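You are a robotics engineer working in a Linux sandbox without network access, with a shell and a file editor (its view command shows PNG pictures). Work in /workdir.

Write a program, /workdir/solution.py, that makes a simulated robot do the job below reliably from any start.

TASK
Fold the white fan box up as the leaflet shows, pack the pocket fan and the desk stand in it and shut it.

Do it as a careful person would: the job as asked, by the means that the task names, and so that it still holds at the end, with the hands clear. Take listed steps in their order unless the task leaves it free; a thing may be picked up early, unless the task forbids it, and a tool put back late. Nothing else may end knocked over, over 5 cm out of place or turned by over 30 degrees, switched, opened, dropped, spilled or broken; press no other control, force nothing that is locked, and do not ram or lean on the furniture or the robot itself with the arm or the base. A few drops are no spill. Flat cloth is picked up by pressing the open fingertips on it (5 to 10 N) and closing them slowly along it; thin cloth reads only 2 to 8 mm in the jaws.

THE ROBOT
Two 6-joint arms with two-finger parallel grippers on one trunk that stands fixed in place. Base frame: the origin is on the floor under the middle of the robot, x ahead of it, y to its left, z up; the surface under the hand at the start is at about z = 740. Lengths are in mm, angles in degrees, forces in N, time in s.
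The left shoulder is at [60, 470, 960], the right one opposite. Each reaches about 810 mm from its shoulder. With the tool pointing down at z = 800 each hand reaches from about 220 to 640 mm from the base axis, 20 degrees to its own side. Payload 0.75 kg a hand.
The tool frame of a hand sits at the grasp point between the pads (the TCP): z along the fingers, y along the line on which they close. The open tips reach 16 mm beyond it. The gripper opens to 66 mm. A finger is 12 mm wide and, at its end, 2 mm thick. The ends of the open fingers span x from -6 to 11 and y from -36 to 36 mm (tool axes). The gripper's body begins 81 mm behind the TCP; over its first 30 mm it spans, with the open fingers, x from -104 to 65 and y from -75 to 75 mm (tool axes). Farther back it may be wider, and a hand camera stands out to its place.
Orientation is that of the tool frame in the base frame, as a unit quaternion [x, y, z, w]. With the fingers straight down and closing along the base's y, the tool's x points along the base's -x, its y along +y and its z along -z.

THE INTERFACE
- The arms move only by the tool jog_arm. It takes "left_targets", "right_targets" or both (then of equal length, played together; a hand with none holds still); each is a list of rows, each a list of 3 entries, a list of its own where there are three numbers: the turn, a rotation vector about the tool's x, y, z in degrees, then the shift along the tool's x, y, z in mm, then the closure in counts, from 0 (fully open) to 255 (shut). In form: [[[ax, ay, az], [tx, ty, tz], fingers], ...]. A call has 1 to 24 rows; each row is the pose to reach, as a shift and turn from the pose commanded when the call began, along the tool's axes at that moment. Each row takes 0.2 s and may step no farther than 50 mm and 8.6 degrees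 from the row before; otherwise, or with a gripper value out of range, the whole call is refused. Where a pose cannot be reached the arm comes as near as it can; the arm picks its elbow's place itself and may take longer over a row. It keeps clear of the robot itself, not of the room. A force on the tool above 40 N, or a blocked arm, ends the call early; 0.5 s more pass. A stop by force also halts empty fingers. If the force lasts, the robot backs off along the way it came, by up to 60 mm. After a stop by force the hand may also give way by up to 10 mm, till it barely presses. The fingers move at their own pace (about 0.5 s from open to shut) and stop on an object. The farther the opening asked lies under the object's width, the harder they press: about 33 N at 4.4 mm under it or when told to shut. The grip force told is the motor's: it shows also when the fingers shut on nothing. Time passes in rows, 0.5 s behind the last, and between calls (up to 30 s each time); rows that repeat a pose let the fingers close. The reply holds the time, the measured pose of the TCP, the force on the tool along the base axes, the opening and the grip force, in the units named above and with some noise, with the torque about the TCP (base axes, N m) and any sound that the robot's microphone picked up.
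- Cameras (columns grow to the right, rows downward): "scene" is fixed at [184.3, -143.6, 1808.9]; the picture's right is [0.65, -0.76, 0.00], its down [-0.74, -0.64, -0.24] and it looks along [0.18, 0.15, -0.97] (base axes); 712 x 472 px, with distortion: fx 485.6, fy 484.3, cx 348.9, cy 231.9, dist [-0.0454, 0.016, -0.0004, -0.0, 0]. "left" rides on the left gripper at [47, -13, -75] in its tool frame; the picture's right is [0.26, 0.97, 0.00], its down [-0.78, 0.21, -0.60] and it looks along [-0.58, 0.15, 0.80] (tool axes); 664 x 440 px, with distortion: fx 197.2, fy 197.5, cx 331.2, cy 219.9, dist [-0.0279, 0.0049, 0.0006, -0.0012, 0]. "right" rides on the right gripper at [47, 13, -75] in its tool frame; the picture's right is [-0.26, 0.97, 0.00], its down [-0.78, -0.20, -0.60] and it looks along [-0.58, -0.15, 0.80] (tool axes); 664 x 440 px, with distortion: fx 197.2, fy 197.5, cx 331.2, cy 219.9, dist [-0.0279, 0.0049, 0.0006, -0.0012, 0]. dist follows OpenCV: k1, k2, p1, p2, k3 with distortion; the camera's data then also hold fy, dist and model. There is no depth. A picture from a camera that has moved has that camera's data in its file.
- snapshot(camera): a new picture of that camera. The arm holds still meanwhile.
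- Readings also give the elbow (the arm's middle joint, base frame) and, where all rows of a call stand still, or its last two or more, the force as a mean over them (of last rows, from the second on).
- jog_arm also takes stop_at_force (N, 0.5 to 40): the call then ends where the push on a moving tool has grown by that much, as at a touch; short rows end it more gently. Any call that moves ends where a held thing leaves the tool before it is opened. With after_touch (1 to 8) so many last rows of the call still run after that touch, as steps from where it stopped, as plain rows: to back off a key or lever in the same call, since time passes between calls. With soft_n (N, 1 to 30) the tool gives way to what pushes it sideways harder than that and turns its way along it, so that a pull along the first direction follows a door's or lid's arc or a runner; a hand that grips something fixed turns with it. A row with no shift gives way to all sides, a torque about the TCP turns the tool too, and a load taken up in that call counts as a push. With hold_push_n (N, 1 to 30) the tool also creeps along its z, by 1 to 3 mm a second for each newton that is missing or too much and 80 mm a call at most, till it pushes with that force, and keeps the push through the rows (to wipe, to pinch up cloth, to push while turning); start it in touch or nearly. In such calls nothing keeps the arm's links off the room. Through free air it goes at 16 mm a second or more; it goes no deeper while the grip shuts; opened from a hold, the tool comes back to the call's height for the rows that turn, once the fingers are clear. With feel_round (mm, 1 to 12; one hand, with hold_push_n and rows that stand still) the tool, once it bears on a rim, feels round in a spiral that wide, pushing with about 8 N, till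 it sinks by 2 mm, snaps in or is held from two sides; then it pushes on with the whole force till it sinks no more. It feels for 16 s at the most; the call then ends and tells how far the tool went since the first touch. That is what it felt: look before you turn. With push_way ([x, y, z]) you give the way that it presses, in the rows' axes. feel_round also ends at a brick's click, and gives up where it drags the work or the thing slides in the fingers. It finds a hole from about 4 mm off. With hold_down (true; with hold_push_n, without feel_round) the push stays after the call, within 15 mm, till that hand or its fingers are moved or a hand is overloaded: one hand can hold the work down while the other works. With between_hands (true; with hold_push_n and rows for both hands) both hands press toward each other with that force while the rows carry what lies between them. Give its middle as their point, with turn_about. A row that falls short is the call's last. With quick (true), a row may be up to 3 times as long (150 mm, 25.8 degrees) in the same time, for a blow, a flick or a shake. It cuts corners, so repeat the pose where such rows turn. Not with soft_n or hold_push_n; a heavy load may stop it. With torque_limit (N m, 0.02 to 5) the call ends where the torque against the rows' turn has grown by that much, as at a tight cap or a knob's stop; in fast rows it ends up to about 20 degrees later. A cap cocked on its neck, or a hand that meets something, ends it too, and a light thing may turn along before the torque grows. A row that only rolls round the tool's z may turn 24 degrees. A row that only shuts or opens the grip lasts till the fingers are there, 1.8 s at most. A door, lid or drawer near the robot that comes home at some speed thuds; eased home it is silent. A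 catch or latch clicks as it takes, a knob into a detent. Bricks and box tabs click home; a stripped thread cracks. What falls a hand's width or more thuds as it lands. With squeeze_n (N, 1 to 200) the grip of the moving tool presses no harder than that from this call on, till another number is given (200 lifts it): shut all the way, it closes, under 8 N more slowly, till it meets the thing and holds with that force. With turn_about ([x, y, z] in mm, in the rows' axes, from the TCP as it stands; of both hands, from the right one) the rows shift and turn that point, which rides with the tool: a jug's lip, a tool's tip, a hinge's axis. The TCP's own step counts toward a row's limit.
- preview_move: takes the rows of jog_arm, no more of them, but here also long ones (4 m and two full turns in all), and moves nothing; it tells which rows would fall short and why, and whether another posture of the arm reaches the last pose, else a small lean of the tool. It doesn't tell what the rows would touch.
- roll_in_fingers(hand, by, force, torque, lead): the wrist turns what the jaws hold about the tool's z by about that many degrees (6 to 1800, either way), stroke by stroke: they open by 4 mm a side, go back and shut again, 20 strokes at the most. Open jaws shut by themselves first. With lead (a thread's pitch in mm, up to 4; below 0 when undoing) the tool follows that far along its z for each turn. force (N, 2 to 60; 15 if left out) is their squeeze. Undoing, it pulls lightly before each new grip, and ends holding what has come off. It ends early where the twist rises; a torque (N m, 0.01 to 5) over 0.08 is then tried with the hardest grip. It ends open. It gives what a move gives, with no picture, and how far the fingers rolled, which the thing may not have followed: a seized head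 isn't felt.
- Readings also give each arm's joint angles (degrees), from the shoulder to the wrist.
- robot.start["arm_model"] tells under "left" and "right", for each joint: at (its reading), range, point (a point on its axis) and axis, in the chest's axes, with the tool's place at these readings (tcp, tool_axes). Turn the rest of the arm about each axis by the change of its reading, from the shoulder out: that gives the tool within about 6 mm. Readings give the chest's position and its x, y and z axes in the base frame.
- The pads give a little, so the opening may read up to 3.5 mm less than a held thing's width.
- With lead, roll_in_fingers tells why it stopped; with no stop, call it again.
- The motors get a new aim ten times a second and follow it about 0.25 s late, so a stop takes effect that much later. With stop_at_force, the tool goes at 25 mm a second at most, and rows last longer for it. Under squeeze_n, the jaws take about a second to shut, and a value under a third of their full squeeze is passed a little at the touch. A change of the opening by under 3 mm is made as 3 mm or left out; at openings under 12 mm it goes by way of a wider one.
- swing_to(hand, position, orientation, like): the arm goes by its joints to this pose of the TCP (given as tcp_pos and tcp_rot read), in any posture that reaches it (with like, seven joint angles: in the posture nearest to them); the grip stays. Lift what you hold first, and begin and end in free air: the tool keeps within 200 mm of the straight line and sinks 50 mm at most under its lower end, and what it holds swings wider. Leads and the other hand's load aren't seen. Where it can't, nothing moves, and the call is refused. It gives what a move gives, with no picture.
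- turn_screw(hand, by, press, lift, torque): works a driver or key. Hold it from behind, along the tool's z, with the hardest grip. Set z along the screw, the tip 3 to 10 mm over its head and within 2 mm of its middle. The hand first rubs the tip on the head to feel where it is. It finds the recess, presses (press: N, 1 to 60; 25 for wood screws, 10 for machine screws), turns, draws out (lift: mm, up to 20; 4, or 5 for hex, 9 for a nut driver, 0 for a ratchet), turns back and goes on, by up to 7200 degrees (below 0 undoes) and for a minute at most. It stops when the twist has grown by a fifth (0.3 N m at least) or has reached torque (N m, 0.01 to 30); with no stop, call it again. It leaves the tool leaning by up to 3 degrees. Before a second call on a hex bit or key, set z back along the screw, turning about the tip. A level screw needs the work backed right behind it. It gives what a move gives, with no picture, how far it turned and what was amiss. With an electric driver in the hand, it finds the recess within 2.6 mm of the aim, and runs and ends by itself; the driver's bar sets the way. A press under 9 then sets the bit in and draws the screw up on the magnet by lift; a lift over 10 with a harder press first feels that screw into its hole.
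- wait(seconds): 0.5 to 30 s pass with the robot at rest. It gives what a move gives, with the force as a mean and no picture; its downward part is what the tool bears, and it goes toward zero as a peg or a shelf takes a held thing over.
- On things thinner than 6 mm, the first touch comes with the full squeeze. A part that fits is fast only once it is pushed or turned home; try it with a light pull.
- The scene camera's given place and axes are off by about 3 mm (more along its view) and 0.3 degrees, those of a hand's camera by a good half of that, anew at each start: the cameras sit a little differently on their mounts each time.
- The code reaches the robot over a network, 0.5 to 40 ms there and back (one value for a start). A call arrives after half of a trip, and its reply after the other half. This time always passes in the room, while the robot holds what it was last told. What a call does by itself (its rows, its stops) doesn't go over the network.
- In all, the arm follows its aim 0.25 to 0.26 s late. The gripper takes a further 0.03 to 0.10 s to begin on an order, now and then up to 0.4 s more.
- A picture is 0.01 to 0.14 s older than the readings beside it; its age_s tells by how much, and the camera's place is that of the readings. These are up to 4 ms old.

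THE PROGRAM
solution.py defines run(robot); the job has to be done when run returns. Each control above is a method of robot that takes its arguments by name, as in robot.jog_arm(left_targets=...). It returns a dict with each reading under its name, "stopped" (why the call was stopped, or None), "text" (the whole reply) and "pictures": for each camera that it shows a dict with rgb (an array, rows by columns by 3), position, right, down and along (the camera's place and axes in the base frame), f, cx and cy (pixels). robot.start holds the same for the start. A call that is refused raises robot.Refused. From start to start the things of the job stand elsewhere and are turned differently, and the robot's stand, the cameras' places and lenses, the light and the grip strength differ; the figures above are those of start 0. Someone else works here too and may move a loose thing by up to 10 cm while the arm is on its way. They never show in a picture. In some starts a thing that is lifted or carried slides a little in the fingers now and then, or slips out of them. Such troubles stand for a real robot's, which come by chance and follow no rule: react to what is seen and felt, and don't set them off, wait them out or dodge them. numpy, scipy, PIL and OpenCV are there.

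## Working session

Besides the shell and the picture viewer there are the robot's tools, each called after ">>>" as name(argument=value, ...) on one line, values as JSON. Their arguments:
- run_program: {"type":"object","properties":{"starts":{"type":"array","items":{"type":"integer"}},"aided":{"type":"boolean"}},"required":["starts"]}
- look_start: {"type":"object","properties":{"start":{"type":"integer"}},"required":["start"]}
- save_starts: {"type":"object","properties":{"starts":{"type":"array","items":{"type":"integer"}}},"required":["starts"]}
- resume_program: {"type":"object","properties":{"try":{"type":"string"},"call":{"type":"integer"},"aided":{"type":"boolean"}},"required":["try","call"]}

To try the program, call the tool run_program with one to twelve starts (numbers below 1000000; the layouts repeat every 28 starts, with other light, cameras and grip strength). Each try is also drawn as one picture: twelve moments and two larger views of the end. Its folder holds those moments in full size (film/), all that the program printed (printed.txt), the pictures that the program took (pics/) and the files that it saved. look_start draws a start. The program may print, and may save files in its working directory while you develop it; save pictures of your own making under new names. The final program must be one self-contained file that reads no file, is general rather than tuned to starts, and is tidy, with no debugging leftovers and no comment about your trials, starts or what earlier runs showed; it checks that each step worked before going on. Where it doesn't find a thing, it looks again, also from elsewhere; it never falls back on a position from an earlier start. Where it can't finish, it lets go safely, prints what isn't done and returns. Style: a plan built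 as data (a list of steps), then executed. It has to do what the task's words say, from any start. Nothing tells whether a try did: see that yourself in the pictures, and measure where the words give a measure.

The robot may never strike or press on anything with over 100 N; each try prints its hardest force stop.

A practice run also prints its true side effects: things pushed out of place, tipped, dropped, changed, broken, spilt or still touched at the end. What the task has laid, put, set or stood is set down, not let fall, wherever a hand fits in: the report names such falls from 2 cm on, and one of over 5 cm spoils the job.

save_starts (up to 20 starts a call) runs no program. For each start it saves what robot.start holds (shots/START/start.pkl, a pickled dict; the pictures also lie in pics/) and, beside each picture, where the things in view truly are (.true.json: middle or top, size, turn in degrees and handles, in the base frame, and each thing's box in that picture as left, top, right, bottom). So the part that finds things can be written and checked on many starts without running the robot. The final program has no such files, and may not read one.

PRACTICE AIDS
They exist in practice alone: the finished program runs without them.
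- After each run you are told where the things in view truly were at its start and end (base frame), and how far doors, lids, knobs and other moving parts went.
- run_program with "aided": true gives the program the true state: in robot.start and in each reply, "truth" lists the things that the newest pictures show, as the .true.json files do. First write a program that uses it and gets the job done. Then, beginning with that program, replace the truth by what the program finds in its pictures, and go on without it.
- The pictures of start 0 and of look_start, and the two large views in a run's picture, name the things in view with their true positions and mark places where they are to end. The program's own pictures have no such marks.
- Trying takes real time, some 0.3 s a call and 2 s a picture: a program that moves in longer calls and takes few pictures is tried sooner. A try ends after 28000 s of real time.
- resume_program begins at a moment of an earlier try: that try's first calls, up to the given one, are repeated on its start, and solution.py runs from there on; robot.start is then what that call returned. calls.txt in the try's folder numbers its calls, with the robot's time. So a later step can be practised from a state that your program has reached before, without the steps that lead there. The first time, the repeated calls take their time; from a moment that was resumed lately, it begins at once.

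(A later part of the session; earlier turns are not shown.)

```bash
cd /workdir; cat dev/lib.py dev/vis.py
```

```text
import numpy as np, pickle, json, cv2
from scipy.spatial.transform import Rotation as Rot
np.set_printoptions(precision=1,suppress=True,linewidth=200)
def pose(p=(0,0,0),R=None):
    T=np.eye(4);T[:3,3]=p
    if R is not None:T[:3,:3]=R
    return T
def inv(T):
    return pose(-T[:3,:3].T@T[:3,3],T[:3,:3].T)
def rexp(v): return cv2.Rodrigues(np.asarray(v,float))[0]
def rlog(R): return Rot.from_matrix(R).as_rotvec()
def rx(a): return rexp([np.radians(a),0,0])
def ry(a): return rexp([0,np.radians(a),0])
def rz(a): return rexp([0,0,np.radians(a)])
def app(T,P): return np.asarray(P,float)@T[:3,:3].T+T[:3,3]
DOWN=np.diag([-1.,1,-1])
def blend(A,B,t):
    return pose(A[:3,3]*(1-t)+B[:3,3]*t,A[:3,:3]@rexp(t*rlog(A[:3,:3].T@B[:3,:3])))
def diff(A,B):
    return np.r_[A[:3,3]-B[:3,3],np.degrees(rlog(A[:3,:3]@B[:3,:3].T))]
J6=[0,1,3,4,5,6]
class Chain:
    def __init__(s,m,chest=(0,0,960)):
        s.q0=np.radians(m['at'])[J6];s.lim=np.radians(m['range'])[J6]
        s.pt=np.array(m['point'])[J6]+chest;s.ax=np.array(m['axis'])[J6];s.ax/=np.linalg.norm(s.ax,axis=1)[:,None]
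        s.T0=pose(np.array(m['tcp'])+chest,Rot.from_matrix(np.array(m['tool_axes']).T).as_matrix())
    def fk(s,q,full=False):
        M=np.eye(4);pts=[];axs=[]
        for i in range(6):
            pts.append(app(M,s.pt[i]));axs.append(M[:3,:3]@s.ax[i])
            R=rexp(s.ax[i]*(q[i]-s.q0[i]));M=M@pose(s.pt[i]-R@s.pt[i],R)
        T=M@s.T0
        return (T,np.array(pts),np.array(axs)) if full else T
    def jac(s,q):
        T,p,a=s.fk(q,True)
        return T,np.vstack([np.cross(a,T[:3,3]-p).T,a.T])
    def ik(s,G,q):
        q=np.array(q,float);W=np.array([1,1,1,200,200,200.])
        for _ in range(40):
            T,J=s.jac(q);e=np.r_[G[:3,3]-T[:3,3],rlog(G[:3,:3]@T[:3,:3].T)]*W
            if np.abs(e).max()<.02:break
            J=J*W[:,None];d=np.linalg.solve(J.T@J+25*np.eye(6),J.T@e)
            q=np.clip(q+d*min(1,.4/np.abs(d).max()),s.lim[:,0],s.lim[:,1])
        return q,np.linalg.norm(e)
def cam_pose(p):
    return pose(p['position'],Rot.from_matrix(np.array([p['right'],p['down'],p['along']]).T).as_matrix())
def project(p,q):
    z=np.maximum(q[...,2],1e-3);x=q[...,0]/z;y=q[...,1]/z;k1,k2,p1,p2,k3=p['dist'];r=np.minimum(x*x+y*y,6)
    s=1+k1*r+k2*r*r+k3*r**3
    return np.stack([p['f']*(x*s+2*p1*x*y+p2*(r+2*x*x))+p['cx'],p['fy']*(y*s+p1*(r+2*y*y)+2*p2*x*y)+p['cy']],-1)
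def rays(p,px):
    K=np.array([[p['f'],0,p['cx']],[0,p['fy'],p['cy']],[0,0,1]])
    n=cv2.undistortPointsIter(np.asarray(px,float).reshape(-1,1,2),K,np.asarray(p['dist'],float),None,None,(3,30,1e-6)).reshape(-1,2)
    return np.c_[n,np.ones(len(n))]
def read_pose(r,h): return pose(r[h+'_tcp_pos'],Rot.from_quat(r[h+'_tcp_rot']).as_matrix())
def read_q(r,h): return np.radians(r[h+'_joint angles'])[J6]
def truth_box(tr):
    T={t['name'].replace('white fan box','').strip():t for t in tr}
    b=T[''];a=b['yaw']+180
    f,k=T.get('inner wall'),T.get('lid flap') or T.get('lid')
    if f and k and abs(f['now'])<1 and f['centre'][2]<743 and k['centre'][2]<743:
        w=np.array(f['centre'])-k['centre'];a=np.degrees(np.arctan2(w[1],w[0]))-90
    return pose([b['centre'][0],b['centre'][1],b['centre'][2]-1],rz(a))
SHORT={'front wall':'front','wall top':'rim','inner wall':'inner','back wall':'back','lid flap':'flap','left side':'Fs','right side':'Ns','left front ear':'Ffe','right front ear':'Nfe','left back ear':'Fbe','right back ear':'Nbe','left lid wing':'Fw','right lid wing':'Nw'}
SEEN={}
def truth_line(tr):
    o=[]
    for t in sorted(tr,key=lambda t:t['name']):
        n=t['name'].replace('white fan box','').strip()
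        if n=='': o.insert(0,'| %d,%d,%d y%.0f'%(*t['centre'],(t['yaw']+360)%360-180)+(f" tilt{t['tilt']}" if t['tilt'] else ''))
        elif 'now' in t and abs(t['now']-SEEN.get(n,0))>=1.5: o.append(f"{SHORT.get(n,n)}={t['now']:.0f}");SEEN[n]=t['now']
    return ' '.join(o)
class Rig:
    def __init__(s,robot):
        s.robot=robot;s.r=robot.start;s.log=[];s.shots=[];s.n=0
        s.ch={h:Chain(robot.start['arm_model'][h]) for h in('left','right')} if 'arm_model' in robot.start else pickle.load(open('/workdir/dev/chains.pkl','rb'))
        s.cmd={h:read_pose(s.r,h) for h in s.ch};s.grip={h:0 for h in s.ch}
    def take(s,r,kind):
        s.n+=1
        if 'left_tcp_pos' in r:s.r=r
        s.log.append(dict(kind=kind,cmd={h:s.cmd[h].copy() for h in s.cmd},grip=dict(s.grip),r={k:v for k,v in r.items() if k not in('pictures',)}))
        if r.get('stopped'):print('STOP',s.n,r['stopped'])
        for l in r['text'].split('\n'):
            if not l.startswith(('left_','right_','time','chest','left joints','right joints','taken','stop')) and l.strip():print('  >>',s.n,l[:200])
        return r
    def meas(s,h): return read_pose(s.r,h)
    def q(s,h): return read_q(s.r,h)
    def swing(s,h,T):
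        r=s.robot.swing_to(hand=h,position=T[:3,3].tolist(),orientation=Rot.from_matrix(T[:3,:3]).as_quat().tolist())
        s.cmd[h]=T.copy();return s.take(r,'swing')
    def rows(s,paths,**kw):
        n=max(len(p) for p in paths.values())
        for i in range(0,n,24):
            a={}
            for h,p in paths.items():
                p=(list(p)+[p[-1]]*(n-len(p)))[i:i+24];I=inv(s.cmd[h])
                a[h+'_targets']=[[np.degrees(rlog((I@T)[:3,:3])).tolist(),(I@T)[:3,3].tolist(),int(g)] for T,g in p]
                s.cmd[h],s.grip[h]=p[-1][0].copy(),p[-1][1]
            r=s.take(s.robot.jog_arm(**a,**kw),'jog')
            if r['stopped']:break
        return r
    def path(s,h,Ts,grip=None,step=30,turn=8,hold=0):
        g=s.grip[h] if grip is None else grip;A=s.cmd[h];out=[]
        for B in Ts:
            d=diff(B,A);n=max(1,int(np.ceil(max(np.linalg.norm(d[:3])/step,np.linalg.norm(d[3:])/turn))))
            out+=[(blend(A,B,(k+1)/n),g) for k in range(n)];A=B
        return out+[(A,g)]*hold
    def move(s,h,Ts,**kw): return s.rows({h:s.path(h,Ts,**kw)})
    def snap(s,c,tag=''):
        r=s.take(s.robot.snapshot(camera=c),'snap');p=r['pictures'][c]
        s.shots.append(dict(cam=c,tag=tag,n=s.n,pic=p,r={k:v for k,v in s.r.items() if k!='pictures'},truth=r.get('truth'),cmd={h:s.cmd[h].copy() for h in s.cmd}))
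        return p
    def wait(s,t): return s.take(s.robot.wait(seconds=t),'wait')
    def save(s): pickle.dump(dict(log=s.log,shots=s.shots,start=s.robot.start),open('log.pkl','wb'))
from lib import *
from scipy.spatial import cKDTree
HALF=1.4
def sym(pts): return pts+[(-u,v) for u,v in pts[::-1]]
def flip(pts,su,sv=1): return [(su*u,sv*v) for u,v in pts]
EAR=[(129.8,60.7),(177.5,60.7),(177.5,101),(167.7,120.7),(129.8,120.7)]
WING=[(122,-123.5),(132,-126.5),(141,-133),(150,-143),(159,-157),(167,-172),(167,-211),(122,-228)]
# name: parent, point on the crease, fold axis, outline
PANELS={'base':(None,None,None,sym([(126.5,-64.1),(126.5,64.1)])),
 'front':('base',(0,64.1),(1,0),sym([(127.5,64.1),(127.5,117.2)])),
 'rim':('front',(0,117.2),(1,0),sym([(123.5,117.2),(123.5,123.9)])),
 'inner':('rim',(0,123.9),(1,0),sym([(123.5,123.9),(120.5,175.5),(87.5,175.5),(85.5,178.5),(54.5,178.5),(52.5,175.5)])),
 'back':('base',(0,-64.1),(-1,0),sym([(126.5,-117),(126.5,-64.1)])),
 'lid':('back',(0,-117),(-1,0),sym([(122,-235.2),(122,-117)])),
 'flap':('lid',(0,-235.2),(-1,0),sym([(105,-279.7),(117,-235.2)]))}
for su,e in((1,'far'),(-1,'near')):
    PANELS[e+' side']=('base',(su*126.5,0),(0,-su),flip([(126.5,-60.7),(179.7,-60.7),(179.7,60.7),(126.5,60.7)],su))
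    PANELS[e+' front ear']=(e+' side',(0,60.7),(1,0),flip(EAR,su))
    PANELS[e+' back ear']=(e+' side',(0,-60.7),(-1,0),flip(EAR,su,-1))
    PANELS[e+' wing']=('lid',(su*122,0),(0,-su),flip(WING,su))
TRUTH={'front wall':'front','wall top':'rim','inner wall':'inner','back wall':'back','lid':'lid','lid flap':'flap'}
for a,b in(('left','far'),('right','near')):
    TRUTH.update({a+' side':b+' side',a+' front ear':b+' front ear',a+' back ear':b+' back ear',a+' lid wing':b+' wing'})
def truth_folds(tr):
    return {TRUTH[t['name'][14:]]:t['now'] for t in tr if t['name'][14:] in TRUTH}
def frames(folds):
    F={}
    for n,(par,pt,ax,_) in PANELS.items():
        if par is None:F[n]=np.eye(4);continue
        R=rexp(np.array([*ax,0.])*np.radians(folds.get(n,0)));p=np.array([*pt,HALF])
        F[n]=F[par]@pose(p-R@p,R)
    return F
def _samples(step=4):
    P,D,K=[],[],[]
    for k,(n,(_,_,_,o)) in enumerate(PANELS.items()):
        o=np.array(o,float)
        for a,b in zip(o,np.roll(o,-1,0)):
            L=np.linalg.norm(b-a);m=max(1,int(L/step))
            for z in(0,2*HALF):
                for t in(np.arange(m)+.5)/m:P.append([*(a+(b-a)*t),z]);D.append([*((b-a)/L),0]);K.append(k)
    return np.array(P),np.array(D),np.array(K)
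SP,SD,SK=_samples()
def place(folds,idx=slice(None),d=0):
    F=np.array(list(frames(folds).values()))[SK[idx]]
    return np.einsum('nij,nj->ni',F[:,:3,:3],SP[idx]+d*SD[idx])+F[:,:3,3]
def silhouette(pic,M,folds,up=2):
    """M: box -> camera. Samples on the outline of the box's picture, with outward normals."""
    H,W=pic['rgb'].shape[:2];mask=np.zeros((H*up,W*up),np.uint8)
    Q=app(M,place(folds));px=project(pic,Q)
    ok=(Q[:,2]>8)&(np.hypot(Q[:,0],Q[:,1])<2.4*Q[:,2])
    for k in range(len(PANELS)):
        for z in(0,2*HALF):
            s=(SK==k)&(SP[:,2]==z)&(Q[:,2]>8)
            if s.sum()>2:cv2.fillPoly(mask,[np.round((np.clip(px[s],-3000,3000)*up+(up-1)/2)*8).astype(np.int32)],1,shift=3)
    mask=cv2.morphologyEx(mask,cv2.MORPH_CLOSE,np.ones((5,5),np.uint8))
    t=project(pic,app(M,place(folds,d=.5)))-px;t/=np.linalg.norm(t,axis=1)[:,None]+1e-9;n=np.c_[t[:,1],-t[:,0]]
    ok&=(px[:,0]>4)&(px[:,0]<W-5)&(px[:,1]>4)&(px[:,1]<H-5)
    i=np.flatnonzero(ok)
    def at(d):
        x=np.round((px[i]+d*n[i])*up+(up-1)/2).astype(int);return mask[x[:,1],x[:,0]]
    a,b=at(1.1)|at(3),at(-1.1)|at(-3);k=a!=b
    return i[k],(n[i]*np.where(a,-1,1)[:,None])[k],mask[::up,::up]
def edges(pic):
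    """Sub-pixel points where white card meets the wooden top, with normals toward the top."""
    im=cv2.GaussianBlur(pic['rgb'].astype(np.float32),(0,0),.8);R,G,B=im[...,0],im[...,1],im[...,2]
    warm=np.log((R+8)/(B+8))
    gx,gy=cv2.Sobel(B,cv2.CV_32F,1,0)/8,cv2.Sobel(B,cv2.CV_32F,0,1)/8;g=np.hypot(gx,gy)
    y,x=np.nonzero(g[4:-4,4:-4]>5);x=x+4;y=y+4;n=-np.c_[gx[y,x],gy[y,x]]/g[y,x][:,None];p=np.c_[x,y].astype(np.float32)
    from scipy.ndimage import map_coordinates as mc
    def at(a,d):q=p+d*n;return mc(a,[q[:,1],q[:,0]],order=1,mode='nearest')
    a,b,c=at(g,-1),g[y,x],at(g,1);k=(b>=a)&(b>c)
    p=(p+n*(.5*(a-c)/np.minimum(a-2*b+c,-1e-6))[:,None])[k];n=n[k]
    wo,wi=at(warm,3.5),at(warm,-3);bo,bi=at(B,3.5),at(B,-3)
    k=(wo-wi>.17)&(bi>1.3*bo)&(at(R,3.5)>.25*at(R,-3))&(bi>45)
    return p[k],n[k]
def twist(x): return pose(x[:3],rexp(np.radians(x[3:6])))
def fit_view(pic,C,folds={},gates=(40,25,15,8,4,2.5,2.5),sig=(30,30,30,10,10,10),E=None):
    """C: camera in box frame; refined."""
    ep,en=E or edges(pic);x=np.zeros(6)
    if len(ep)<20:return C,0,9,None
    tree=None
    for gate in gates:
        i,n,_=silhouette(pic,inv(C@twist(x)),folds);P=place(folds,i)
        if len(i)<10:return C,0,9,None
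        tree=cKDTree(np.c_[ep,en*gate*1.5])
        for it in range(3):
            f=lambda x:project(pic,app(inv(C@twist(x)),P))
            px=f(x);d,j=tree.query(np.c_[px,n*gate*1.5]);k=d<gate*1.3
            r=((px-ep[j])*n).sum(1);J=np.stack([((f(x+1e-2*e)-px)*n).sum(1)*100 for e in np.eye(6)],1)
            w=k/(1+(r/(gate/4))**2);Pi=np.diag(1/np.array(sig)**2.)
            Hs=J.T@(J*w[:,None])+Pi;x-=np.linalg.solve(Hs,J.T@(w*r)+Pi@x)
    return C@twist(x),int(k.sum()),float(np.sqrt((w*r*r).sum()/max(w.sum(),1e-6))),Hs
def draw(pic,M,folds={},E=True,S=2):
    im=cv2.resize(pic['rgb'],None,fx=S,fy=S,interpolation=cv2.INTER_CUBIC)
    if E:
        for p in edges(pic)[0]:im[int(p[1]*S+S/2),int(p[0]*S+S/2)]=(0,0,255)
    i,n,_=silhouette(pic,M,folds)
    for p in project(pic,app(M,place(folds,i))):cv2.circle(im,(int(p[0]*S+S/2),int(p[1]*S+S/2)),1,(255,0,0),-1)
    return im
def grid(ims,out,cols=3):
    h=max(i.shape[0] for i in ims);w=max(i.shape[1] for i in ims);W=np.zeros((h*((len(ims)+cols-1)//cols),w*cols,3),np.uint8)
    for k,i in enumerate(ims):W[h*(k//cols):h*(k//cols)+i.shape[0],w*(k%cols):w*(k%cols)+i.shape[1]]=i
    cv2.imwrite(out,W[...,::-1])
```

```bash
cd /workdir; cat dev/core.py
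```

```text
from vis import *
from scipy.optimize import least_squares
TIP=pose([0,0,16.5])
SAG=np.array([0,.114,.125,.6,.2,.8]);RUB=np.array([.03,.88,.5,.17,.26,.15]);STIFF=np.array([3,4.4,4,.85,2.5,.6])
HANDS=('left','right')
def aim(yaw,lean=0,roll=0): return rz(yaw)@ry(-lean)@DOWN@rz(roll)
class Unreachable(Exception):pass
class Arm:
    def __init__(s,name,start):
        s.name=name;s.ch=Chain(start['arm_model'][name]);s.off=np.zeros(6);s.tool=TIP.copy()
        s.mount=inv(read_pose(start,name))@cam_pose(start['pictures'][name]);s.camfix=np.eye(4)
        s.read(start);s.cmd=s.ch.fk(s.q);s.want=s.q.copy();s.way=np.zeros(6);s.grip=0;s.push=np.zeros(3);s.bias=np.zeros((2,6))
    def read(s,r):
        q=read_q(r,s.name);T,J=s.ch.jac(q);J=J[:3];s.q=q+J.T@np.linalg.solve(J@J.T+9000*np.eye(3),np.array(r[s.name+'_tcp_pos'])-T[:3,3])
        s.force=np.array(r[s.name+'_ft_force']);s.width=r[s.name+'_grip_width']
    def tip(s,q=None): return s.ch.fk((s.q if q is None else q)+s.off)@s.tool
    def eye(s,q=None): return s.ch.fk((s.q if q is None else q)+s.off)@s.mount@s.camfix
    def solve(s,T,q):
        q,e=s.ch.ik(T@inv(s.tool),q+s.off);q=q-s.off
        if e>1 or q[2]<np.radians(14) or (q<s.ch.lim[:,0]+.04).any() or (q>s.ch.lim[:,1]-.04).any():raise Unreachable(f'{s.name} {T[:3,3]} q={np.degrees(q)} e={e:.1f}')
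        return q
    def order(s,q,way,push):
        T,p,a=s.ch.fk(q,True)
        def torque(x,f,j):t=(a*np.cross(x-p,f)).sum(1)/1000;t[j+1:]=0;return t
        g=sum(torque(x,[0,0,-9.81*m],j) for m,x,j in((.8,(p[1]+p[2])/2,1),(.75,.4*p[2]+.6*p[3],2),(.4,(p[3]+p[4])/2,3),(.1,(p[4]+p[5])/2,4),(.8,app(T,[-15,0,-95]),5)))
        b=np.where(way>0,s.bias[0],s.bias[1])*np.abs(way)
        return s.ch.fk(q+np.radians(RUB*way-SAG*g+b+torque(app(T,TIP[:3,3]),push,5)/STIFF))
    def load(s):
        """The force that the tip exerts, from how far the joints trail their aim."""
        T,p,a=s.ch.fk(s.q,True);J=np.cross(a,app(T,TIP[:3,3])-p)/1000/STIFF[:,None];w=np.array([3,1,1,1,1,.3])[:,None]
        return s.push+np.linalg.lstsq(J*w,np.degrees(s.want-s.q)*w[:,0],rcond=None)[0]
    def plan(s,pts,step,turn):
        """pts: (tip pose, opening or None, push or None) -> rows"""
        A=s.tip(s.want);rows=[];q=s.want;g=s.grip;f=s.push;way=s.way
        for B,w,F in pts:
            B=A if B is None else B;G=g if w is None else 255*(1-w/66);F=f if F is None else np.array(F,float)
            d=diff(B,A);n=max(1,int(np.ceil(max(np.linalg.norm(d[:3])/step,np.linalg.norm(d[3:])/turn))))
            for k in np.arange(1,n+1)/n:
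                q1=s.solve(blend(A,B,k),q);dq=np.degrees(q1-q);way=np.clip(way+dq/.06,-1,1);q=q1
                rows.append((s.order(q,way,f+(F-f)*k),g+(G-g)*k))
            A,g,f=B,G,F
        s.want,s.way,s.push=q,way,f
        return rows
class Bot:
    def __init__(s,robot):
        s.arm={h:Arm(h,robot.start) for h in HANDS};s.n=0;s.scenefix=np.eye(4);s.box=None;s.folds={};s.attach(robot)
    def attach(s,robot):s.robot=robot;s.log=[];s.shots=[];s.states={};s.r=robot.start;s.out=open('out.txt','a',buffering=1)
    def say(s,*a):print(s.n,*a,file=s.out)
    def take(s,r):
        s.n+=1;s.r=r
        if 'left_tcp_pos' in r:
            for a in s.arm.values():a.read(r)
        s.log.append(dict(n=s.n,r={k:v for k,v in r.items() if k not in('pictures','text')},**{h:dict(q=a.q,want=a.want,cmd=a.cmd,push=a.push,tip=a.tip(),goal=a.tip(a.want)) for h,a in s.arm.items()}))
        for l in r['text'].split('\n'):
            if not l.startswith(('left_','right_','time','chest','left joints','right joints','taken','stops so')) and l.strip():s.say('>>',l[:220])
        s.keep();return r
    def keep(s):s.states[s.n]=pickle.dumps({k:v for k,v in s.__dict__.items() if k not in('robot','log','shots','out','r','states')})
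    def swing(s,h,T):
        a=s.arm[h];q=a.solve(T,a.q);C=a.ch.fk(q)
        r=s.robot.swing_to(hand=h,position=C[:3,3].tolist(),orientation=Rot.from_matrix(C[:3,:3]).as_quat().tolist(),like=np.insert(np.degrees(q),2,0).tolist())
        a.cmd=C;a.way=np.zeros(6);a.push=np.zeros(3);s.take(r);a.want=a.q.copy();s.keep()
    def play(s,rows,**kw):
        n=max(map(len,rows.values()));rows={h:[(s.arm[h].cmd,s.arm[h].grip)]+r+r[-1:]*(n-len(r)) for h,r in rows.items()}
        fine={h:[] for h in rows}
        for i in range(n):
            D=[diff(r[i+1][0],r[i][0]) for r in rows.values()];m=max(1,int(np.ceil(max(max(np.linalg.norm(d[:3])/48,np.linalg.norm(d[3:])/8.4) for d in D))))
            for h,r in rows.items():fine[h]+=[(blend(r[i][0],r[i+1][0],(k+1)/m),r[i+1][1]) for k in range(m)]
        n=len(fine[h]);size=int(np.ceil(n/np.ceil(n/24)))
        for i in range(0,n,size):
            arg={}
            for h,r in fine.items():
                a=s.arm[h];I=inv(a.cmd);r=r[i:i+size]
                arg[h+'_targets']=[[np.degrees(rlog((I@T)[:3,:3])).tolist(),(I@T)[:3,3].tolist(),int(round(g))] for T,g in r];a.cmd,a.grip=r[-1]
            r=s.take(s.robot.jog_arm(**arg,**kw))
            if r['stopped']:
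                s.sync()
                s.keep();return r
            if 'out of reach' in r['text']:raise RuntimeError('out of reach')
        return r
    def sync(s):
        for a in s.arm.values():a.want=a.q.copy();a.way=np.zeros(6);a.push=np.zeros(3);a.cmd=a.order(a.q,a.way,a.push)
    def go(s,step=30,turn=7,hold=0,kw={},**paths):
        rows={h:s.arm[h].plan([(p,None,None) if isinstance(p,np.ndarray) else (tuple(p)+(None,None))[:3] for p in pts],step,turn) for h,pts in paths.items()}
        n=max(map(len,rows.values()))
        return s.play({h:r+r[-1:]*(n-len(r)+hold) for h,r in rows.items()},**kw)
    def settle(s,*hands,tol=1.,tries=3):
        for _ in range(tries):
            rows={}
            for h in hands:
                a=s.arm[h];e=np.degrees(a.want-a.q)
                if np.linalg.norm(diff(a.tip(),a.tip(a.want))[:3])<tol:continue
                for j in range(6):
                    if abs(a.way[j])>.9:a.bias[int(a.way[j]<0),j]=np.clip(a.bias[int(a.way[j]<0),j]+.6*e[j],-.5,.5)
                a.way=np.where(np.abs(e)>.07,np.sign(e),0);rows[h]=[(a.order(a.want,a.way,a.push),a.grip)]
            if not rows:break
            s.play(rows)
    def snap(s,c,tag=''):
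        r=s.take(s.robot.snapshot(camera=c));p=r['pictures'][c]
        v=dict(cam=c,tag=tag,n=s.n,pic=p,q={h:a.q for h,a in s.arm.items()},truth=r.get('truth'),eye=cam_pose(p)@s.scenefix if c=='scene' else s.arm[c].eye(),tips={h:a.tip() for h,a in s.arm.items()},box=s.box,folds=dict(s.folds))
        s.shots.append(v);return v
    def state(s,tag='',hs='lr',tr=True):
        I=inv(s.box);f=lambda x,p=1:','.join(f'{v:.{p}f}' for v in x)
        s.say(tag,*[f"{h[0]}:{f((I@a.tip())[:3,3])} e{f(I[:3,:3]@diff(a.tip(),a.tip(a.want))[:3])} w{a.width:.0f} F{f(I[:3,:3]@a.load())}" for h,a in s.arm.items() if h[0] in hs],truth_line(s.r.get('truth',[])) if tr else '')
    def save(s):pickle.dump(dict(log=s.log,shots=s.shots),open('log.pkl','wb'));pickle.dump(s.states,open('states.pkl','wb'))
    def mark(s):
        pickle.dump({k:v for k,v in s.__dict__.items() if k not in('robot','log','shots','out','r')},open(f'state{s.n}.pkl','wb'));s.say('MARK',s.n)
    def calibrate(s,views):
        obs=[]
        for v in views:
            C,n,rms,H=fit_view(v['pic'],inv(s.box)@v['eye'])
            if n>60 and rms<.5:
                cov=np.linalg.inv(H)*1.5**2+np.diag([.4,.4,.4,.08,.08,.08])**2;obs.append((v,C,np.linalg.cholesky(np.linalg.inv(cov)).T))
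        B0=s.box
        def put(x):
            s.box=B0@pose([x[0],x[1],0],rz(x[2]));s.scenefix=twist(x[3:9])
            for a,y in zip(s.arm.values(),x[9:].reshape(2,12)):a.off=np.radians(y[:6]);a.camfix=twist(y[6:])
        sig=np.r_[50,50,20,3,3,5,.3,.3,.3,[1,1,1,2,2,2.5,2,2,2,.2,.2,.2]*2]
        def res(x):
            put(x);r=[x/sig]
            for v,C,W in obs:
                E=cam_pose(v['pic'])@s.scenefix if v['cam']=='scene' else s.arm[v['cam']].eye(v['q'][v['cam']])
                r.append(W@diff(inv(s.box@C)@E,np.eye(4)))
            return np.concatenate(r)
        f=least_squares(res,np.zeros(33),x_scale=sig,max_nfev=8);put(f.x)
        s.say('cal',len(obs),len(views),np.linalg.norm(f.fun[33:].reshape(-1,6),axis=1),f.x[:3],f.x[9:21],f.x[21:])
def resume(robot,path,n=None):
    import glob
    st=pickle.load(open(path,'rb')) if n is None else pickle.loads(pickle.load(open(glob.glob(f'/workdir/runs/{path}*/states.pkl')[0],'rb'))[n])
    b=Bot.__new__(Bot);b.__dict__.update(st);b.attach(robot);return b
def at(b,u,v,z,yaw=0,lean=0,roll=0): return b.box@pose([u,v,z],aim(yaw,lean,roll))
PARK={'left':pose([300,400,950],aim(-20)),'right':pose([300,-400,950],aim(20))}
def begin(robot):
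    b=Bot(robot);b.box=truth_box(robot.start['truth'])
    [b.swing(h,PARK[h]) for h in HANDS];V=[b.snap('scene')]
    c=b.box[:3,3]
    for h,sg in(('left',1),('right',-1)):
        for x,y,z,yaw,lean,roll in((330,200,130,-90,0,0),(400,160,90,-50,20,30),(330,60,130,-90,20,-50),(450,40,110,-45,35,-30),(320,-30,110,-80,30,40),(300,120,90,-120,10,0)):
            b.go(step=45,**{h:[pose([x,sg*y+.5*(c[1]-30),740+z],aim(sg*yaw,lean,sg*roll))]});V.append(b.snap(h))
        b.go(step=45,**{h:[PARK[h]]})
    b.calibrate(V);b.say('box err',diff(b.box,truth_box(b.r['truth'])));b.mark()
    return b

def tipat(b,u,v,z,R,finger=0,w=66):
    """Pose that puts the inner edge of one fingertip (finger=+-1 along the tool's y) at u,v,z."""
    return b.box@pose(np.array([u,v,z])-R[:,1]*finger*w/2,R)
def corner(b,p,R,finger=0,w=66):
    """Pose that puts the lowest corner of one fingertip's inner edge at p (box frame)."""
    return b.box@pose(np.array(p,float)-R[:,1]*finger*w/2+R[:,0]*6*np.clip(R[2,0]*8,-1,1),R)
```

```bash
cd /workdir; cat dev/ops.py; cat solution.py
```

```text
from core import *
OTHER={'left':'right','right':'left'};SIGN={'left':1,'right':-1}
def hand(facing,lean=0,tilt=0): return rz(facing)@rx(tilt)@ry(-lean)@DOWN
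def finger(p,R,side=0,w=66):
    return pose(np.array(p,float)-R[:,1]*side*w/2+R[:,0]*6*np.clip(R[2,0]*8,-1,1),R)
def flat(x,y,yaw,z=740): return pose([x,y,z],rz(yaw))
def yaw_of(T): return np.degrees(np.arctan2(T[1,0],T[0,0]))
def sc(a): return np.sin(np.radians(a)),np.cos(np.radians(a))
def locate(b,views):
    obs=[]
    for v in views:
        if v['truth']:b.folds.update(truth_folds(v['truth']))
    for v in views:
        C,n,rms,H=fit_view(v['pic'],inv(b.box)@v['eye'],b.folds)
        if n>40 and rms<.6:
            k=3 if v['cam']=='scene' else 1
            cov=np.linalg.inv(H)*1.5**2+np.diag([.6*k,.6*k,.6*k,.12,.12,.12])**2;obs.append((v,C,np.linalg.cholesky(np.linalg.inv(cov)).T))
    B0=b.box;put=lambda x:B0@flat(*x,0)
    f=least_squares(lambda x:np.concatenate([x/50]+[W@diff(inv(put(x)@C)@v['eye'],np.eye(4)) for v,C,W in obs]),np.zeros(3),loss='soft_l1',f_scale=2)
    b.box=put(f.x);t=[v['truth'] for v in views if v['truth']]
    b.say('locate',len(obs),len(views),f.x,'res',np.linalg.norm(f.fun[3:].reshape(-1,6),axis=1),'box',b.box[:2,3],round(yaw_of(b.box),1),truth_line(t[-1]) if t else '')
def up(b,h,z=110):
    T=b.arm[h].tip(b.arm[h].want).copy();T[2,3]=max(T[2,3],740+z);return T
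def standby(b,h,z=120): return b.box@pose([0,SIGN[h]*170,z],hand(-90*SIGN[h],10))
def look(b):
    b.go(step=40,**{h:[up(b,h),(standby(b,h),66)] for h in HANDS})
    locate(b,[b.snap(c) for c in('scene','left','right')])
def hold(b,h,u=0,v=None,lean=30,force=15,w=66,z=2.8):
    v=-SIGN[h]*-25 if v is None else v
    P=lambda z:b.box@finger([u,v,z],hand(-90*SIGN[h],lean))
    b.go(**{h:[(P(90),w),P(30)]})
    b.go(step=8,**{h:[P(z+6),P(z),(None,None,[0,0,-force/2]),(None,None,[0,0,-force])]});b.state('hold',h[0],0)
def release(b,h,z=110):
    b.go(step=12,**{h:[(None,None,[0,0,0]),up(b,h,25),up(b,h,z)]})
def drag(b,goal,spots,force=10):
    P={h:(lambda z,h=h:b.box@finger([*spots[h],z],hand(-90*SIGN[h],10))) for h in HANDS}
    b.go(**{h:[(P[h](90),20),P[h](30)] for h in HANDS})
    b.go(step=8,**{h:[P[h](9),P[h](2.8),(None,None,[0,0,-force/2]),(None,None,[0,0,-force])] for h in HANDS});b.state('hold','lr',0)
    d=(goal-b.box)[:3,3];goal=pose(d*min(.1,8/np.linalg.norm(d)))@goal
    B0=b.box;T0={h:b.arm[h].tip(b.arm[h].want) for h in HANDS};n=int(max(np.linalg.norm(diff(goal@inv(B0)@T,T)[:3]) for T in T0.values())/10)+1
    path={}
    for h,T in T0.items():
        L=[blend(B0,goal,k/n)@inv(B0)@T for k in range(n+1)];path[h]=[]
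        for A,B in zip(L,L[1:]):
            d=(B-A)[:2,3];path[h].append((B,None,np.r_[.8*force*d/max(np.linalg.norm(d),2),-force]))
    for h in HANDS:
        B,_,f=path[h][-1];path[h].append((B,None,np.r_[1.35*f[:2],-force]))
    b.go(step=50,hold=1,**path);b.state('dragged')
    b.go(**{h:[(None,None,[0,0,-force])] for h in HANDS})
    b.box=blend(B0,goal,.92)
    b.go(step=12,**{h:[(None,None,[0,0,0]),up(b,h,25),up(b,h)] for h in HANDS})
def crease_frame(b,u,v,heading): return b.box@flat(u,v,heading,0)
def pinch_up(b,h,F,way,lean,length,along=0,roll=30,squeeze=14,gap=6):
    """way: +-1, the hand faces along +-y of the crease frame F (x outward along the flat panel)."""
    R=lambda t:ry(t)@hand(90*way,lean);a=b.arm[h];push=lambda x,z:F[:3,:3]@[x,0,z]
    P=lambda t,x,z,w=66:F@finger([x,along,z],R(t),way,w);x=length+gap-66
    b.go(**{h:[(P(2.5,x,70),66),P(2.5,x,25)]});b.go(step=8,**{h:[P(2.5,x,10)]});b.settle(h)
    b.go(step=3,**{h:[P(2.5,x,2.8),(None,None,push(0,-6))]});b.state('down',h[0])
    b.go(hold=3,kw=dict(squeeze_n=30),**{h:[(None,length+1,push(-3,-6))]});w=a.width;b.state('edge',h[0])
    x=(inv(F)@a.tip())[0,3]-w/2
    b.go(**{h:[(P(2.5,x,2.8,w),None,push(0,-12)),(None,None,push(0,-20))]})
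    b.go(hold=3,kw=dict(squeeze_n=squeeze),**{h:[(None,length-8)]});b.state('sq',h[0])
    b.go(turn=4,**{h:[(P(t,x,2.8,w),None,push(-2,-20)) for t in(-8,-roll)]})
    b.take(b.robot.wait(seconds=2));b.state('held',h[0]);ok=b.r[h+'_gripper_force']>3
    b.go(step=6,turn=5,**{h:[P(t,x,2.8,w) for t in(-roll*.75,-roll/2)]+[(None,None,[0,0,0])]})
    b.go(step=4,kw=dict(squeeze_n=200),**{h:[(P(-roll/2,x-8,6),66)]*3+[P(-roll/2,x-8,25),P(0,x-8,70)]});b.state('free',h[0])
    return ok,F
def fold_over(b,h,F,way,lean,length,peak,start=15,along=0,ramp=10,force=2.5,dwell=3,depth=14,limit=10):
    R=ry(ramp)@hand(90*way,lean);P=lambda x,z:F@finger([x,along,z],R,-way);sl,cl=sc(ramp+5)
    def at(a,f=1):
        s,c=sc(a)
        if a<85-ramp:
            x,z=length*c+1.4*s,1.4+length*s-1.4*c;d=min(depth,(z-2)/cl);x,z=x-d*sl,z-d*cl
        else:x,z=(length-depth)*c+1.4*s,1.4+(length-depth)*s-1.4*c
        side=np.interp(a,[35,65],[7,0])
        return (P(x,z),None,F[:3,:3]@[-f*(force*s+side),0,f*force*c*np.interp(a,[30,60],[.3,1])])
    b.go(**{h:[(P(length+10,70),66),P(length+10,20)]});b.go(step=6,**{h:[P(length+10,2.5)]})
    b.go(step=5,**{h:[P(length,2.5)]+[at(a) for a in np.arange(start,60,6)]});b.state('60',h[0])
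    b.go(step=8,**{h:[at(a) for a in np.linspace(60,peak,12)]},hold=1);b.state('peak',h[0])
    n=b.arm[h].push
    for _ in range(int(dwell/2)):
        reach(b,h,n,limit=limit,tries=1);b.take(b.robot.wait(seconds=1.3));b.state('held',h[0])
    b.go(step=14,**{h:[at(a,0) for a in np.linspace(peak,75,7)]+[P(22,length-depth),P(22,length+30)]});b.state('free',h[0])
def reach(b,h,n,limit=8,tol=1.,tries=4):
    """Pushes harder along n (base axes) till the tip has got to its aim."""
    a=b.arm[h];n=np.array(n,float)/np.linalg.norm(n)
    for _ in range(tries):
        e=n@(a.tip(a.want)-a.tip())[:3,3];f=np.clip(.5*e,-n@a.push,limit-n@a.push)
        if abs(e)<tol or abs(f)<.2:break
        a.push=a.push+f*n
        if e>0:a.way=np.sign(np.round(np.degrees(a.ch.ik(pose(3*n)@a.ch.fk(a.want),a.want)[0]-a.want),1))
        b.play({h:[(a.order(a.want,a.way,a.push),a.grip)]})
def fold_ear(b,h,su,sv,peak,lean=22,z=18,dwell=3,side=86,force=1.5,r=40,t0=-15):
    outer=su*sv;u0=126.5+(z-1.4)/np.tan(np.radians(side))
    def P(t,z=z,gap=1.4,f=0):
        s,c=sc(t);a,l=r*s-gap*c,r*c+gap*s;w=np.interp(t,[-30,0,45],[66,44,34])
        R=hand(-sv*(90-su*np.interp(t,[70,160],[0,55])),lean)
        return (b.box@pose(np.array([su*(u0-a),sv*(60.7+l),z])-R[:,1]*outer*w/2+R[:,0]*6,R),w,b.box[:3,:3]@[-su*c*f,-sv*s*f,0])
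    b.go(**{h:[P(t0,95,gap=16),P(t0,68,gap=16)]});b.go(step=12,**{h:[P(t0,gap=16)]});b.state('ear0',h[0])
    b.go(step=7,**{h:[P(a,f=force*(a>0)) for a in(*range(t0,140,15),peak)]});b.state('ear',h[0])
    reach(b,h,b.arm[h].push)
    if dwell:b.take(b.robot.wait(seconds=dwell))
    b.go(step=12,**{h:[P(a) for a in(135,120,100,80)]+[P(75,gap=12),P(75,90,gap=12)]});b.state('free',h[0])
def on_inner(front,rim,inner,r,out=1.4):
    """(v, z) of a point on the inner wall's under side, r from its crease, and the wall's direction."""
    d=lambda a:np.array(sc(a)[::-1]);a=front+rim+inner
    return np.array([64.1,1.4])+53.1*d(front)+6.7*d(front+rim)+r*d(a)+out*d(a-90),a
def roll_front(b,h,u=45,depth=14,lean=5,peak=118):
    R=hand(0,lean);L=51.6
    def P(v,z,w=None,f=(0,0)):return (b.box@pose([u,v+w/2,z],R),w,b.box[:3,:3]@[0,*f])
    def at(front,rim,inner,r=L-depth,w=20,f=None):
        p,a=on_inner(front,rim,inner,L);s,c=sc(a)
        if a<71:d=min(L-r,(p[1]-2.5)/.95);p=p-d*np.array([.33,.95])+[2,0]
        else:p=on_inner(front,rim,inner,r)[0]+[np.interp(a,[160,200],[2,0]),0]
        return P(*p,w,f or(-min(11,7.5/s),min(0,8*c)))
    b.go(**{h:[P(190,80,20),P(190,20,20)]});b.go(step=6,**{h:[P(190,3,20)]});b.state('f0',h[0])
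    b.go(step=6,**{h:[P(176,3,20),at(0,0,12,f=(-3,0))]+[at(5,7,i,f=(-f,1)) for i,f in((12,12),(20,15),(28,14),(36,12),(44,10))]});b.state('a1',h[0])
    b.go(step=8,hold=3,**{h:[at(0,8,i) for i in np.linspace(60,peak,6)]});b.state('a2',h[0])
    b.go(step=10,**{h:[at(0,0,i,f=(0,0)) for i in(100,80,62)]+[P(185,38,20)]});b.state('a3',h[0])
    turned=lambda a,f:tuple(rz(a)[:2,:2]@f)
    b.go(step=6,**{h:[P(185,4,20)]+[at(0,0,i,13,f=(0,0)) for i in(44,52,60,68)]+[at(2,4,84,13,f=(-10,0))]+[at(a,8,88,13,f=turned(a,[-13,4])) for a in(10,20,30)]});b.state('b1',h[0])
    b.go(step=8,**{h:[at(a,8,88,13,w=20+.7*(a-30),f=turned(a,[-12,3])) for a in(40,50,60,70,80,92)]});b.state('b2',h[0])
    for v,z,f in((38,55,(-8,-8)),(29,48,(-5,-6)),(28,40,(-3,-6)),(28,32,(0,-6))):
        b.go(step=4,**{h:[P(v,z,66,f)]});b.state('p',h[0])
def close_front(b,h):
    b.go(hold=7,kw=dict(squeeze_n=28),**{h:[(None,0)]});b.state('shut',h[0])
    if b.arm[h].width<5:return
    b.go(hold=6,kw=dict(squeeze_n=8),**{h:[(None,0,[0,0,0])]});b.state('light',h[0])
    for f in(12,18,24,30):
        r=b.go(hold=3,**{h:[(None,None,[0,0,-f])]});b.state(f'f{f}',h[0])
        if 'click' in r['text']:break
    b.go(**{h:[(None,None,[0,0,0])]});b.go(hold=3,kw=dict(squeeze_n=200),**{h:[(None,40)]});b.go(**{h:[up(b,h)]});b.state('up',h[0])
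def press_rim(b,h,u=-85,lean=20):
    P=lambda z:b.box@pose([u,59,z],hand(90,lean))
    b.go(step=12,**{h:[(None,None,[0,0,0]),up(b,h,25),up(b,h,75)]})
    b.go(**{h:[(P(85),20)]});b.go(step=6,**{h:[P(66),P(58)]});b.state('rim')
    for f in(5,10,15,20,25,30):
        b.go(**{h:[(None,None,[0,0,-f])]});b.state('rim',h[0])
def nudge(b,h,su,lean=32):
    R=hand(-90*SIGN[h],lean);side=su*SIGN[h]
    P=lambda u,z:(b.box@finger([su*u,SIGN[h]*40,z],R,side,60),60)
    b.go(**{h:[P(146,85)]});b.go(step=10,**{h:[P(146,40)]});b.go(step=4,hold=3,**{h:[P(123,40)]});b.state('nudge',h[0])
    b.go(step=8,**{h:[P(143,40),P(143,90)]});b.state('nudged',h[0])
def grab_base(b,h,u):hold(b,h,u,SIGN[h]*17,force=22,w=6)
def rest(b,h):b.go(step=40,**{h:[up(b,h),(standby(b,h),66)]})
def true_box(b):
    t=[t for t in b.r['truth'] if t['name']=='white fan box'][0];b.box=flat(*t['centre'][:2],t['yaw']+180)
def on_lid(back,lid,r,d):
    """(v, z) of the point r along the lid from its crease and d toward its inside; the lid's direction."""
    e=lambda a:np.array([-sc(a)[1],sc(a)[0]]);a=back+lid
    return np.array([-64.1,1.4])+52.9*e(back)+r*e(a)+d*e(a+90),e(a),e(a+90)
def raise_back(b,h,su=-1,top=65,lean=45):
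    def at(a,d=15,w=None,f=0):
        p,e,n=on_lid(a,0,46+(d-15)*min(1,55/max(d,55)),d);R=rx(-a)@ry(-9*su)@hand(90,lean)
        return (b.box@pose([su*(122-.156*d),*p],R),w,b.box[:3,:3]@[0,*(f*n)])
    b.go(**{h:[at(0,100,28),at(0,55,28)]});b.go(step=8,**{h:[at(0,15,28)]});b.state('b0',h[0])
    b.go(hold=5,kw=dict(squeeze_n=25),**{h:[(None,0)]});b.state('b1',h[0])
    b.go(step=8,turn=4,hold=2,**{h:[at(a,f=2.5) for a in np.arange(5,top+1,5)]});b.take(b.robot.wait(seconds=8));b.state('b2',h[0])
    b.go(step=10,**{h:[at(a) for a in np.linspace(top,top*.55,4)]});b.go(hold=3,kw=dict(squeeze_n=200),**{h:[(None,28)]})
    b.go(step=15,**{h:[at(top*.55,55,28),at(top*.55,90,28)]});b.state('b3',h[0])
def hold_rim(b,h,u=0,lean=30,force=18):
    R=hand(-90,lean);P=lambda z:b.box@finger([u,61.5,z],R)
    b.go(**{h:[(P(110),30),P(75)]});b.go(step=5,**{h:[P(55.5),(None,None,[0,0,-force/2]),(None,None,[0,0,-force])]});b.state('rim',h[0])
def shut(b,h,start,u=-45,lean=50):
    R=hand(90,lean);P=lambda p,f=(0,0):(b.box@pose(np.array([u,*p])+R[:,0]*6,R),30,b.box[:3,:3]@[0,*f]);o=OTHER[h]
    def at(back,lid,f=2.5):
        if back<58:
            p,e,n=on_lid(back,0,119.6,-1.4);return P(p+[17,-27],(2,0))
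        p,e,n=on_lid(back,lid,88,-1.4);return P(p,f*n+[1.5-lid/45,0])
    p=on_lid(start,0,119.6,0)[0]
    b.go(**{h:[P(p+[-35,60]),P(p+[-35,-30]),P(p+[0,-30])]});b.state('s0',h[0])
    b.go(step=10,**{h:[at(a,0) for a in(*np.arange(start,58,8),66,74,82,90)]});b.state('s2')
    b.go(step=10,**{h:[at(90,a) for a in(10,20,30,40)]});b.state('s3')
    for a in(55,62,68,74):
        b.go(step=5,**{h:[at(90,a)]});b.state(f's{a}')
        if a==68:b.snap('left')
    b.go(step=8,**{o:[(None,None,[0,0,0]),b.box@pose([25,66,66],hand(-90,30)),b.box@pose([25,150,90],hand(-90,40))]});b.state('off')
    b.go(step=5,**{h:[at(90,90)]});b.state('s90',h[0]);b.snap('left')
    for f in(8,14):b.go(hold=3,**{h:[(None,None,[0,0,-f])]});b.state(f'f{f}',h[0])
    release(b,h,90);b.go(**{h:[P((-150,170))]});b.state('free');b.take(b.robot.wait(seconds=10));b.state('later');b.snap('left')
def wrap(a,half=180):return (a+half)%(2*half)-half
def carry(b,h,x,y,facing,z,width,u,v,turn=0,lean=0):
    P=lambda z:pose([x,y,740+z],hand(facing,lean));Q=lambda z:b.box@pose([u,v,z],hand(turn,lean))
    b.go(**{h:[(P(165),66),P(45)]});b.go(step=10,**{h:[P(z)]});b.state('p0',h[0])
    b.go(hold=7,kw=dict(squeeze_n=25),**{h:[(None,0)]});b.state('p1',h[0])
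    b.go(step=15,**{h:[P(165)]});b.go(**{h:[Q(165),Q(80)]});b.state('p2',h[0])
    b.go(step=8,**{h:[Q(z+3),(None,None,[0,0,-4])]});b.state('p3',h[0])
    b.go(hold=3,kw=dict(squeeze_n=200),**{h:[(None,width+14,[0,0,0])]});b.go(step=15,**{h:[Q(70)]});b.go(**{h:[Q(170),PARK[h]]})
    b.say([(t['name'],t['centre'],t['yaw'],t['tilt']) for t in b.r['truth'] if 'box' not in t['name']])
import sys; sys.path.insert(0,'/workdir/dev')
from ops import *
def run(robot):
    b=resume(robot,'062',428)
    try: exp(b)
    finally: b.save()
def exp(b):
    T=b.arm['right'].tip(b.arm['right'].want)
    b.go(left=[b.box@finger([25,100,100],hand(-90,50))])
    for k in range(5):b.take(robot_wait(b,30))
    b.go(right=[(None,None,[0,0,0])]);b.state('0','r')
    for z in(8,12,16,22,30,40,55,75):
        b.go(step=4,hold=2,right=[pose([0,-z*z/200,z])@T]);b.state(f'{z}','r');b.say({k:v for k,v in truth_folds(b.r['truth']).items() if k in('lid','back','flap')})
    b.go(right=[b.box@pose([-45,-180,190],hand(90,50))]);b.state('free')
def robot_wait(b,t):return b.robot.wait(seconds=t)
```

```bash
cd /workdir; ls start0/pics shots/21 shots/21/pics pics | head -40; cat dev/leaf.py; cat dev/o; cat dev/show.py; cat dev/dry.py; ls runs/063_start21 runs/063_start21/film; cat runs/063_start21/out.txt
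```

```text
pics:

shots/21:
pics
start.pkl

shots/21/pics:
000_left.json
000_left.png
000_left.true.json
000_right.json
000_right.png
000_right.true.json
000_scene.json
000_scene.png
000_scene.true.json

start0/pics:
000_left.json
000_left.png
000_right.json
000_right.png
000_scene.json
000_scene.png
import sys; sys.path.insert(0,'/workdir/dev')
from vis import *
import glob
best=[]
for d in sorted(glob.glob('shots/*')):
    s=pickle.load(open(d+'/start.pkl','rb'))
    print(d,list(s['pictures'].keys())); break
L=pickle.load(open('runs/003_start3/log.pkl','rb')) if glob.glob('runs/003_start3/log.pkl') else None
print(glob.glob('runs/003_start3/*'),glob.glob('runs/003_start3/pics/*'))
#!/bin/bash
cd /workdir; d=$(ls -dt runs/*_start* | head -1); echo $d; cat $d/out.txt | cut -c1-260 | tail -${N:-80}
ulimit -v 2500000; export OMP_NUM_THREADS=1
[ -n "$1" ] && timeout 100 python3 dev/show.py - "$@"
true
import sys,glob; sys.path.insert(0,'/workdir/dev')
from vis import *
def last(): return sorted(glob.glob('/workdir/runs/*_start*'),key=lambda p:__import__('os').path.getmtime(p))[-1]
if __name__=='__main__':
    d=last() if sys.argv[1]=='-' else glob.glob('/workdir/runs/'+sys.argv[1]+'*')[0]
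    L=pickle.load(open(d+'/log.pkl','rb'));ims=[];ns=[int(x) for x in sys.argv[3:]]
    S=[s for s in L['shots'] if s['n'] in ns] if ns[0]>0 else L['shots'][ns[0]:]
    for s in S:
        im=s['pic']['rgb']
        if s['cam']=='scene':
            c=project(s['pic'],app(inv(s['eye'])@s['box'],[0,-20,40]));r=s['pic']['f']*290/np.linalg.norm(s['eye'][:3,3]-s['box'][:3,3])
            im=cv2.resize(cv2.getRectSubPix(im,(int(2*r),int(1.5*r)),tuple(map(float,c))),(500,375),interpolation=cv2.INTER_CUBIC)
        else: im=cv2.resize(im[::-1,::-1],(500,331),interpolation=cv2.INTER_AREA)
        im=im.copy();cv2.putText(im,f"{s['n']} {s['cam']} {s['tag']}",(4,14),0,.5,(255,255,0));ims.append(im)
    grid(ims,'/tmp/m.png',int(sys.argv[2]))
from ops import *
import glob,io
class FakeRobot:
    start={}
    def wait(s,**k):return None
class Dry(Bot):
    def __init__(s,run='045',n=264):
        s.__dict__.update(pickle.loads(pickle.load(open(glob.glob(f'/workdir/runs/{run}*/states.pkl')[0],'rb'))[n]));s.robot=FakeRobot();s.tr=[];s.r={}
    def say(s,*a):pass
    def state(s,*a,**k):pass
    def take(s,r):return dict(text='click',stopped=None)
    def keep(s):pass
    def play(s,rows,**k):
        for h,r in rows.items():
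            a=s.arm[h];a.cmd,a.grip=r[-1];a.q=a.want.copy();a.width=66*(1-a.grip/255)
            for T,g in r:s.tr.append((h,T))
        return dict(text='click',stopped=None)
    def home(s):
        s.tr=[]
        for h,a in s.arm.items():a.want=a.solve(PARK[h],np.radians([40*SIGN[h],10,80,0,80,40*SIGN[h]]));a.q=a.want.copy();a.push=np.zeros(3)
    def minx(s):return min(app(T,[0,0,16.5])[0] for h,T in s.tr if T[2,3]<800)
runs/063_start21:
calls.txt
film
film.png
log.pkl
out.txt
printed.txt
solution.py
states.pkl

runs/063_start21/film:
00_761s.png
01_761s.png
02_821s.png
03_821s.png
04_821s.png
05_882s.png
06_882s.png
07_943s.png
08_943s.png
09_943s.png
10_959s.png
11_959s.png
435 0 r:-44.5,24.8,55.0 e0.5,4.7,3.9 w30 F-3.1,-7.3,2.0 | 435,33,741 y0 back=89 front=90 inner=99 Fbe=90 Fw=106 Fs=90 lid=96 flap=110 Nbe=90 Nw=106 Ns=90 rim=81
436 8 r:-47.2,21.2,59.2 e-2.2,1.5,0.1 w30 F-2.1,-5.9,1.3 | 435,33,741 y0 Fw=100 flap=99 Nw=99
436 {'lid': 94.3, 'flap': 98.9, 'back': 87.8}
437 12 r:-46.9,20.2,61.6 e-1.9,0.9,-1.5 w30 F-1.3,-4.2,2.1 | 435,33,741 y0 back=88 lid=93
437 {'lid': 92.6, 'flap': 98.9, 'back': 87.7}
438 16 r:-45.9,20.3,67.7 e-0.9,1.6,0.6 w30 F-1.3,-3.6,1.0 | 435,33,741 y0 lid=89
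438 {'lid': 88.8, 'flap': 98.9, 'back': 87.4}
439 22 r:-46.2,19.5,72.6 e-1.2,1.9,-0.5 w30 F-2.7,-6.5,2.5 | 435,33,741 y0 lid=85
439 {'lid': 85.4, 'flap': 98.9, 'back': 87.1}
440 30 r:-46.2,17.2,81.0 e-1.2,1.6,-0.1 w30 F-1.7,-4.4,1.4 | 435,33,741 y0 lid=80
440 {'lid': 79.9, 'flap': 98.9, 'back': 86.5}
441 40 r:-46.3,13.6,89.9 e-1.3,1.6,-1.2 w30 F-2.1,-5.3,2.5 | 435,33,741 y0 back=86 lid=74
441 {'lid': 74.1, 'flap': 98.9, 'back': 85.7}
442 55 r:-45.8,7.1,104.1 e-0.8,2.2,-2.0 w30 F-3.4,-7.2,3.7 | 435,33,741 y0 back=84 lid=65
442 {'lid': 65.1, 'flap': 98.9, 'back': 83.8}
443 75 r:-45.9,-5.8,124.6 e-0.8,2.3,-1.5 w30 F-3.6,-7.2,3.0 | 435,33,741 y0 back=78 lid=57
443 {'lid': 56.6, 'flap': 98.9, 'back': 78.0}
444 free l:28.2,95.8,101.1 e3.2,-0.4,-3.5 w30 F-6.1,4.4,5.7 r:-43.1,-177.4,191.1 e1.9,2.6,1.1 w30 F-3.5,-5.5,2.8 | 435,33,741 y0 back=52 Fbe=87 Nbe=87
```

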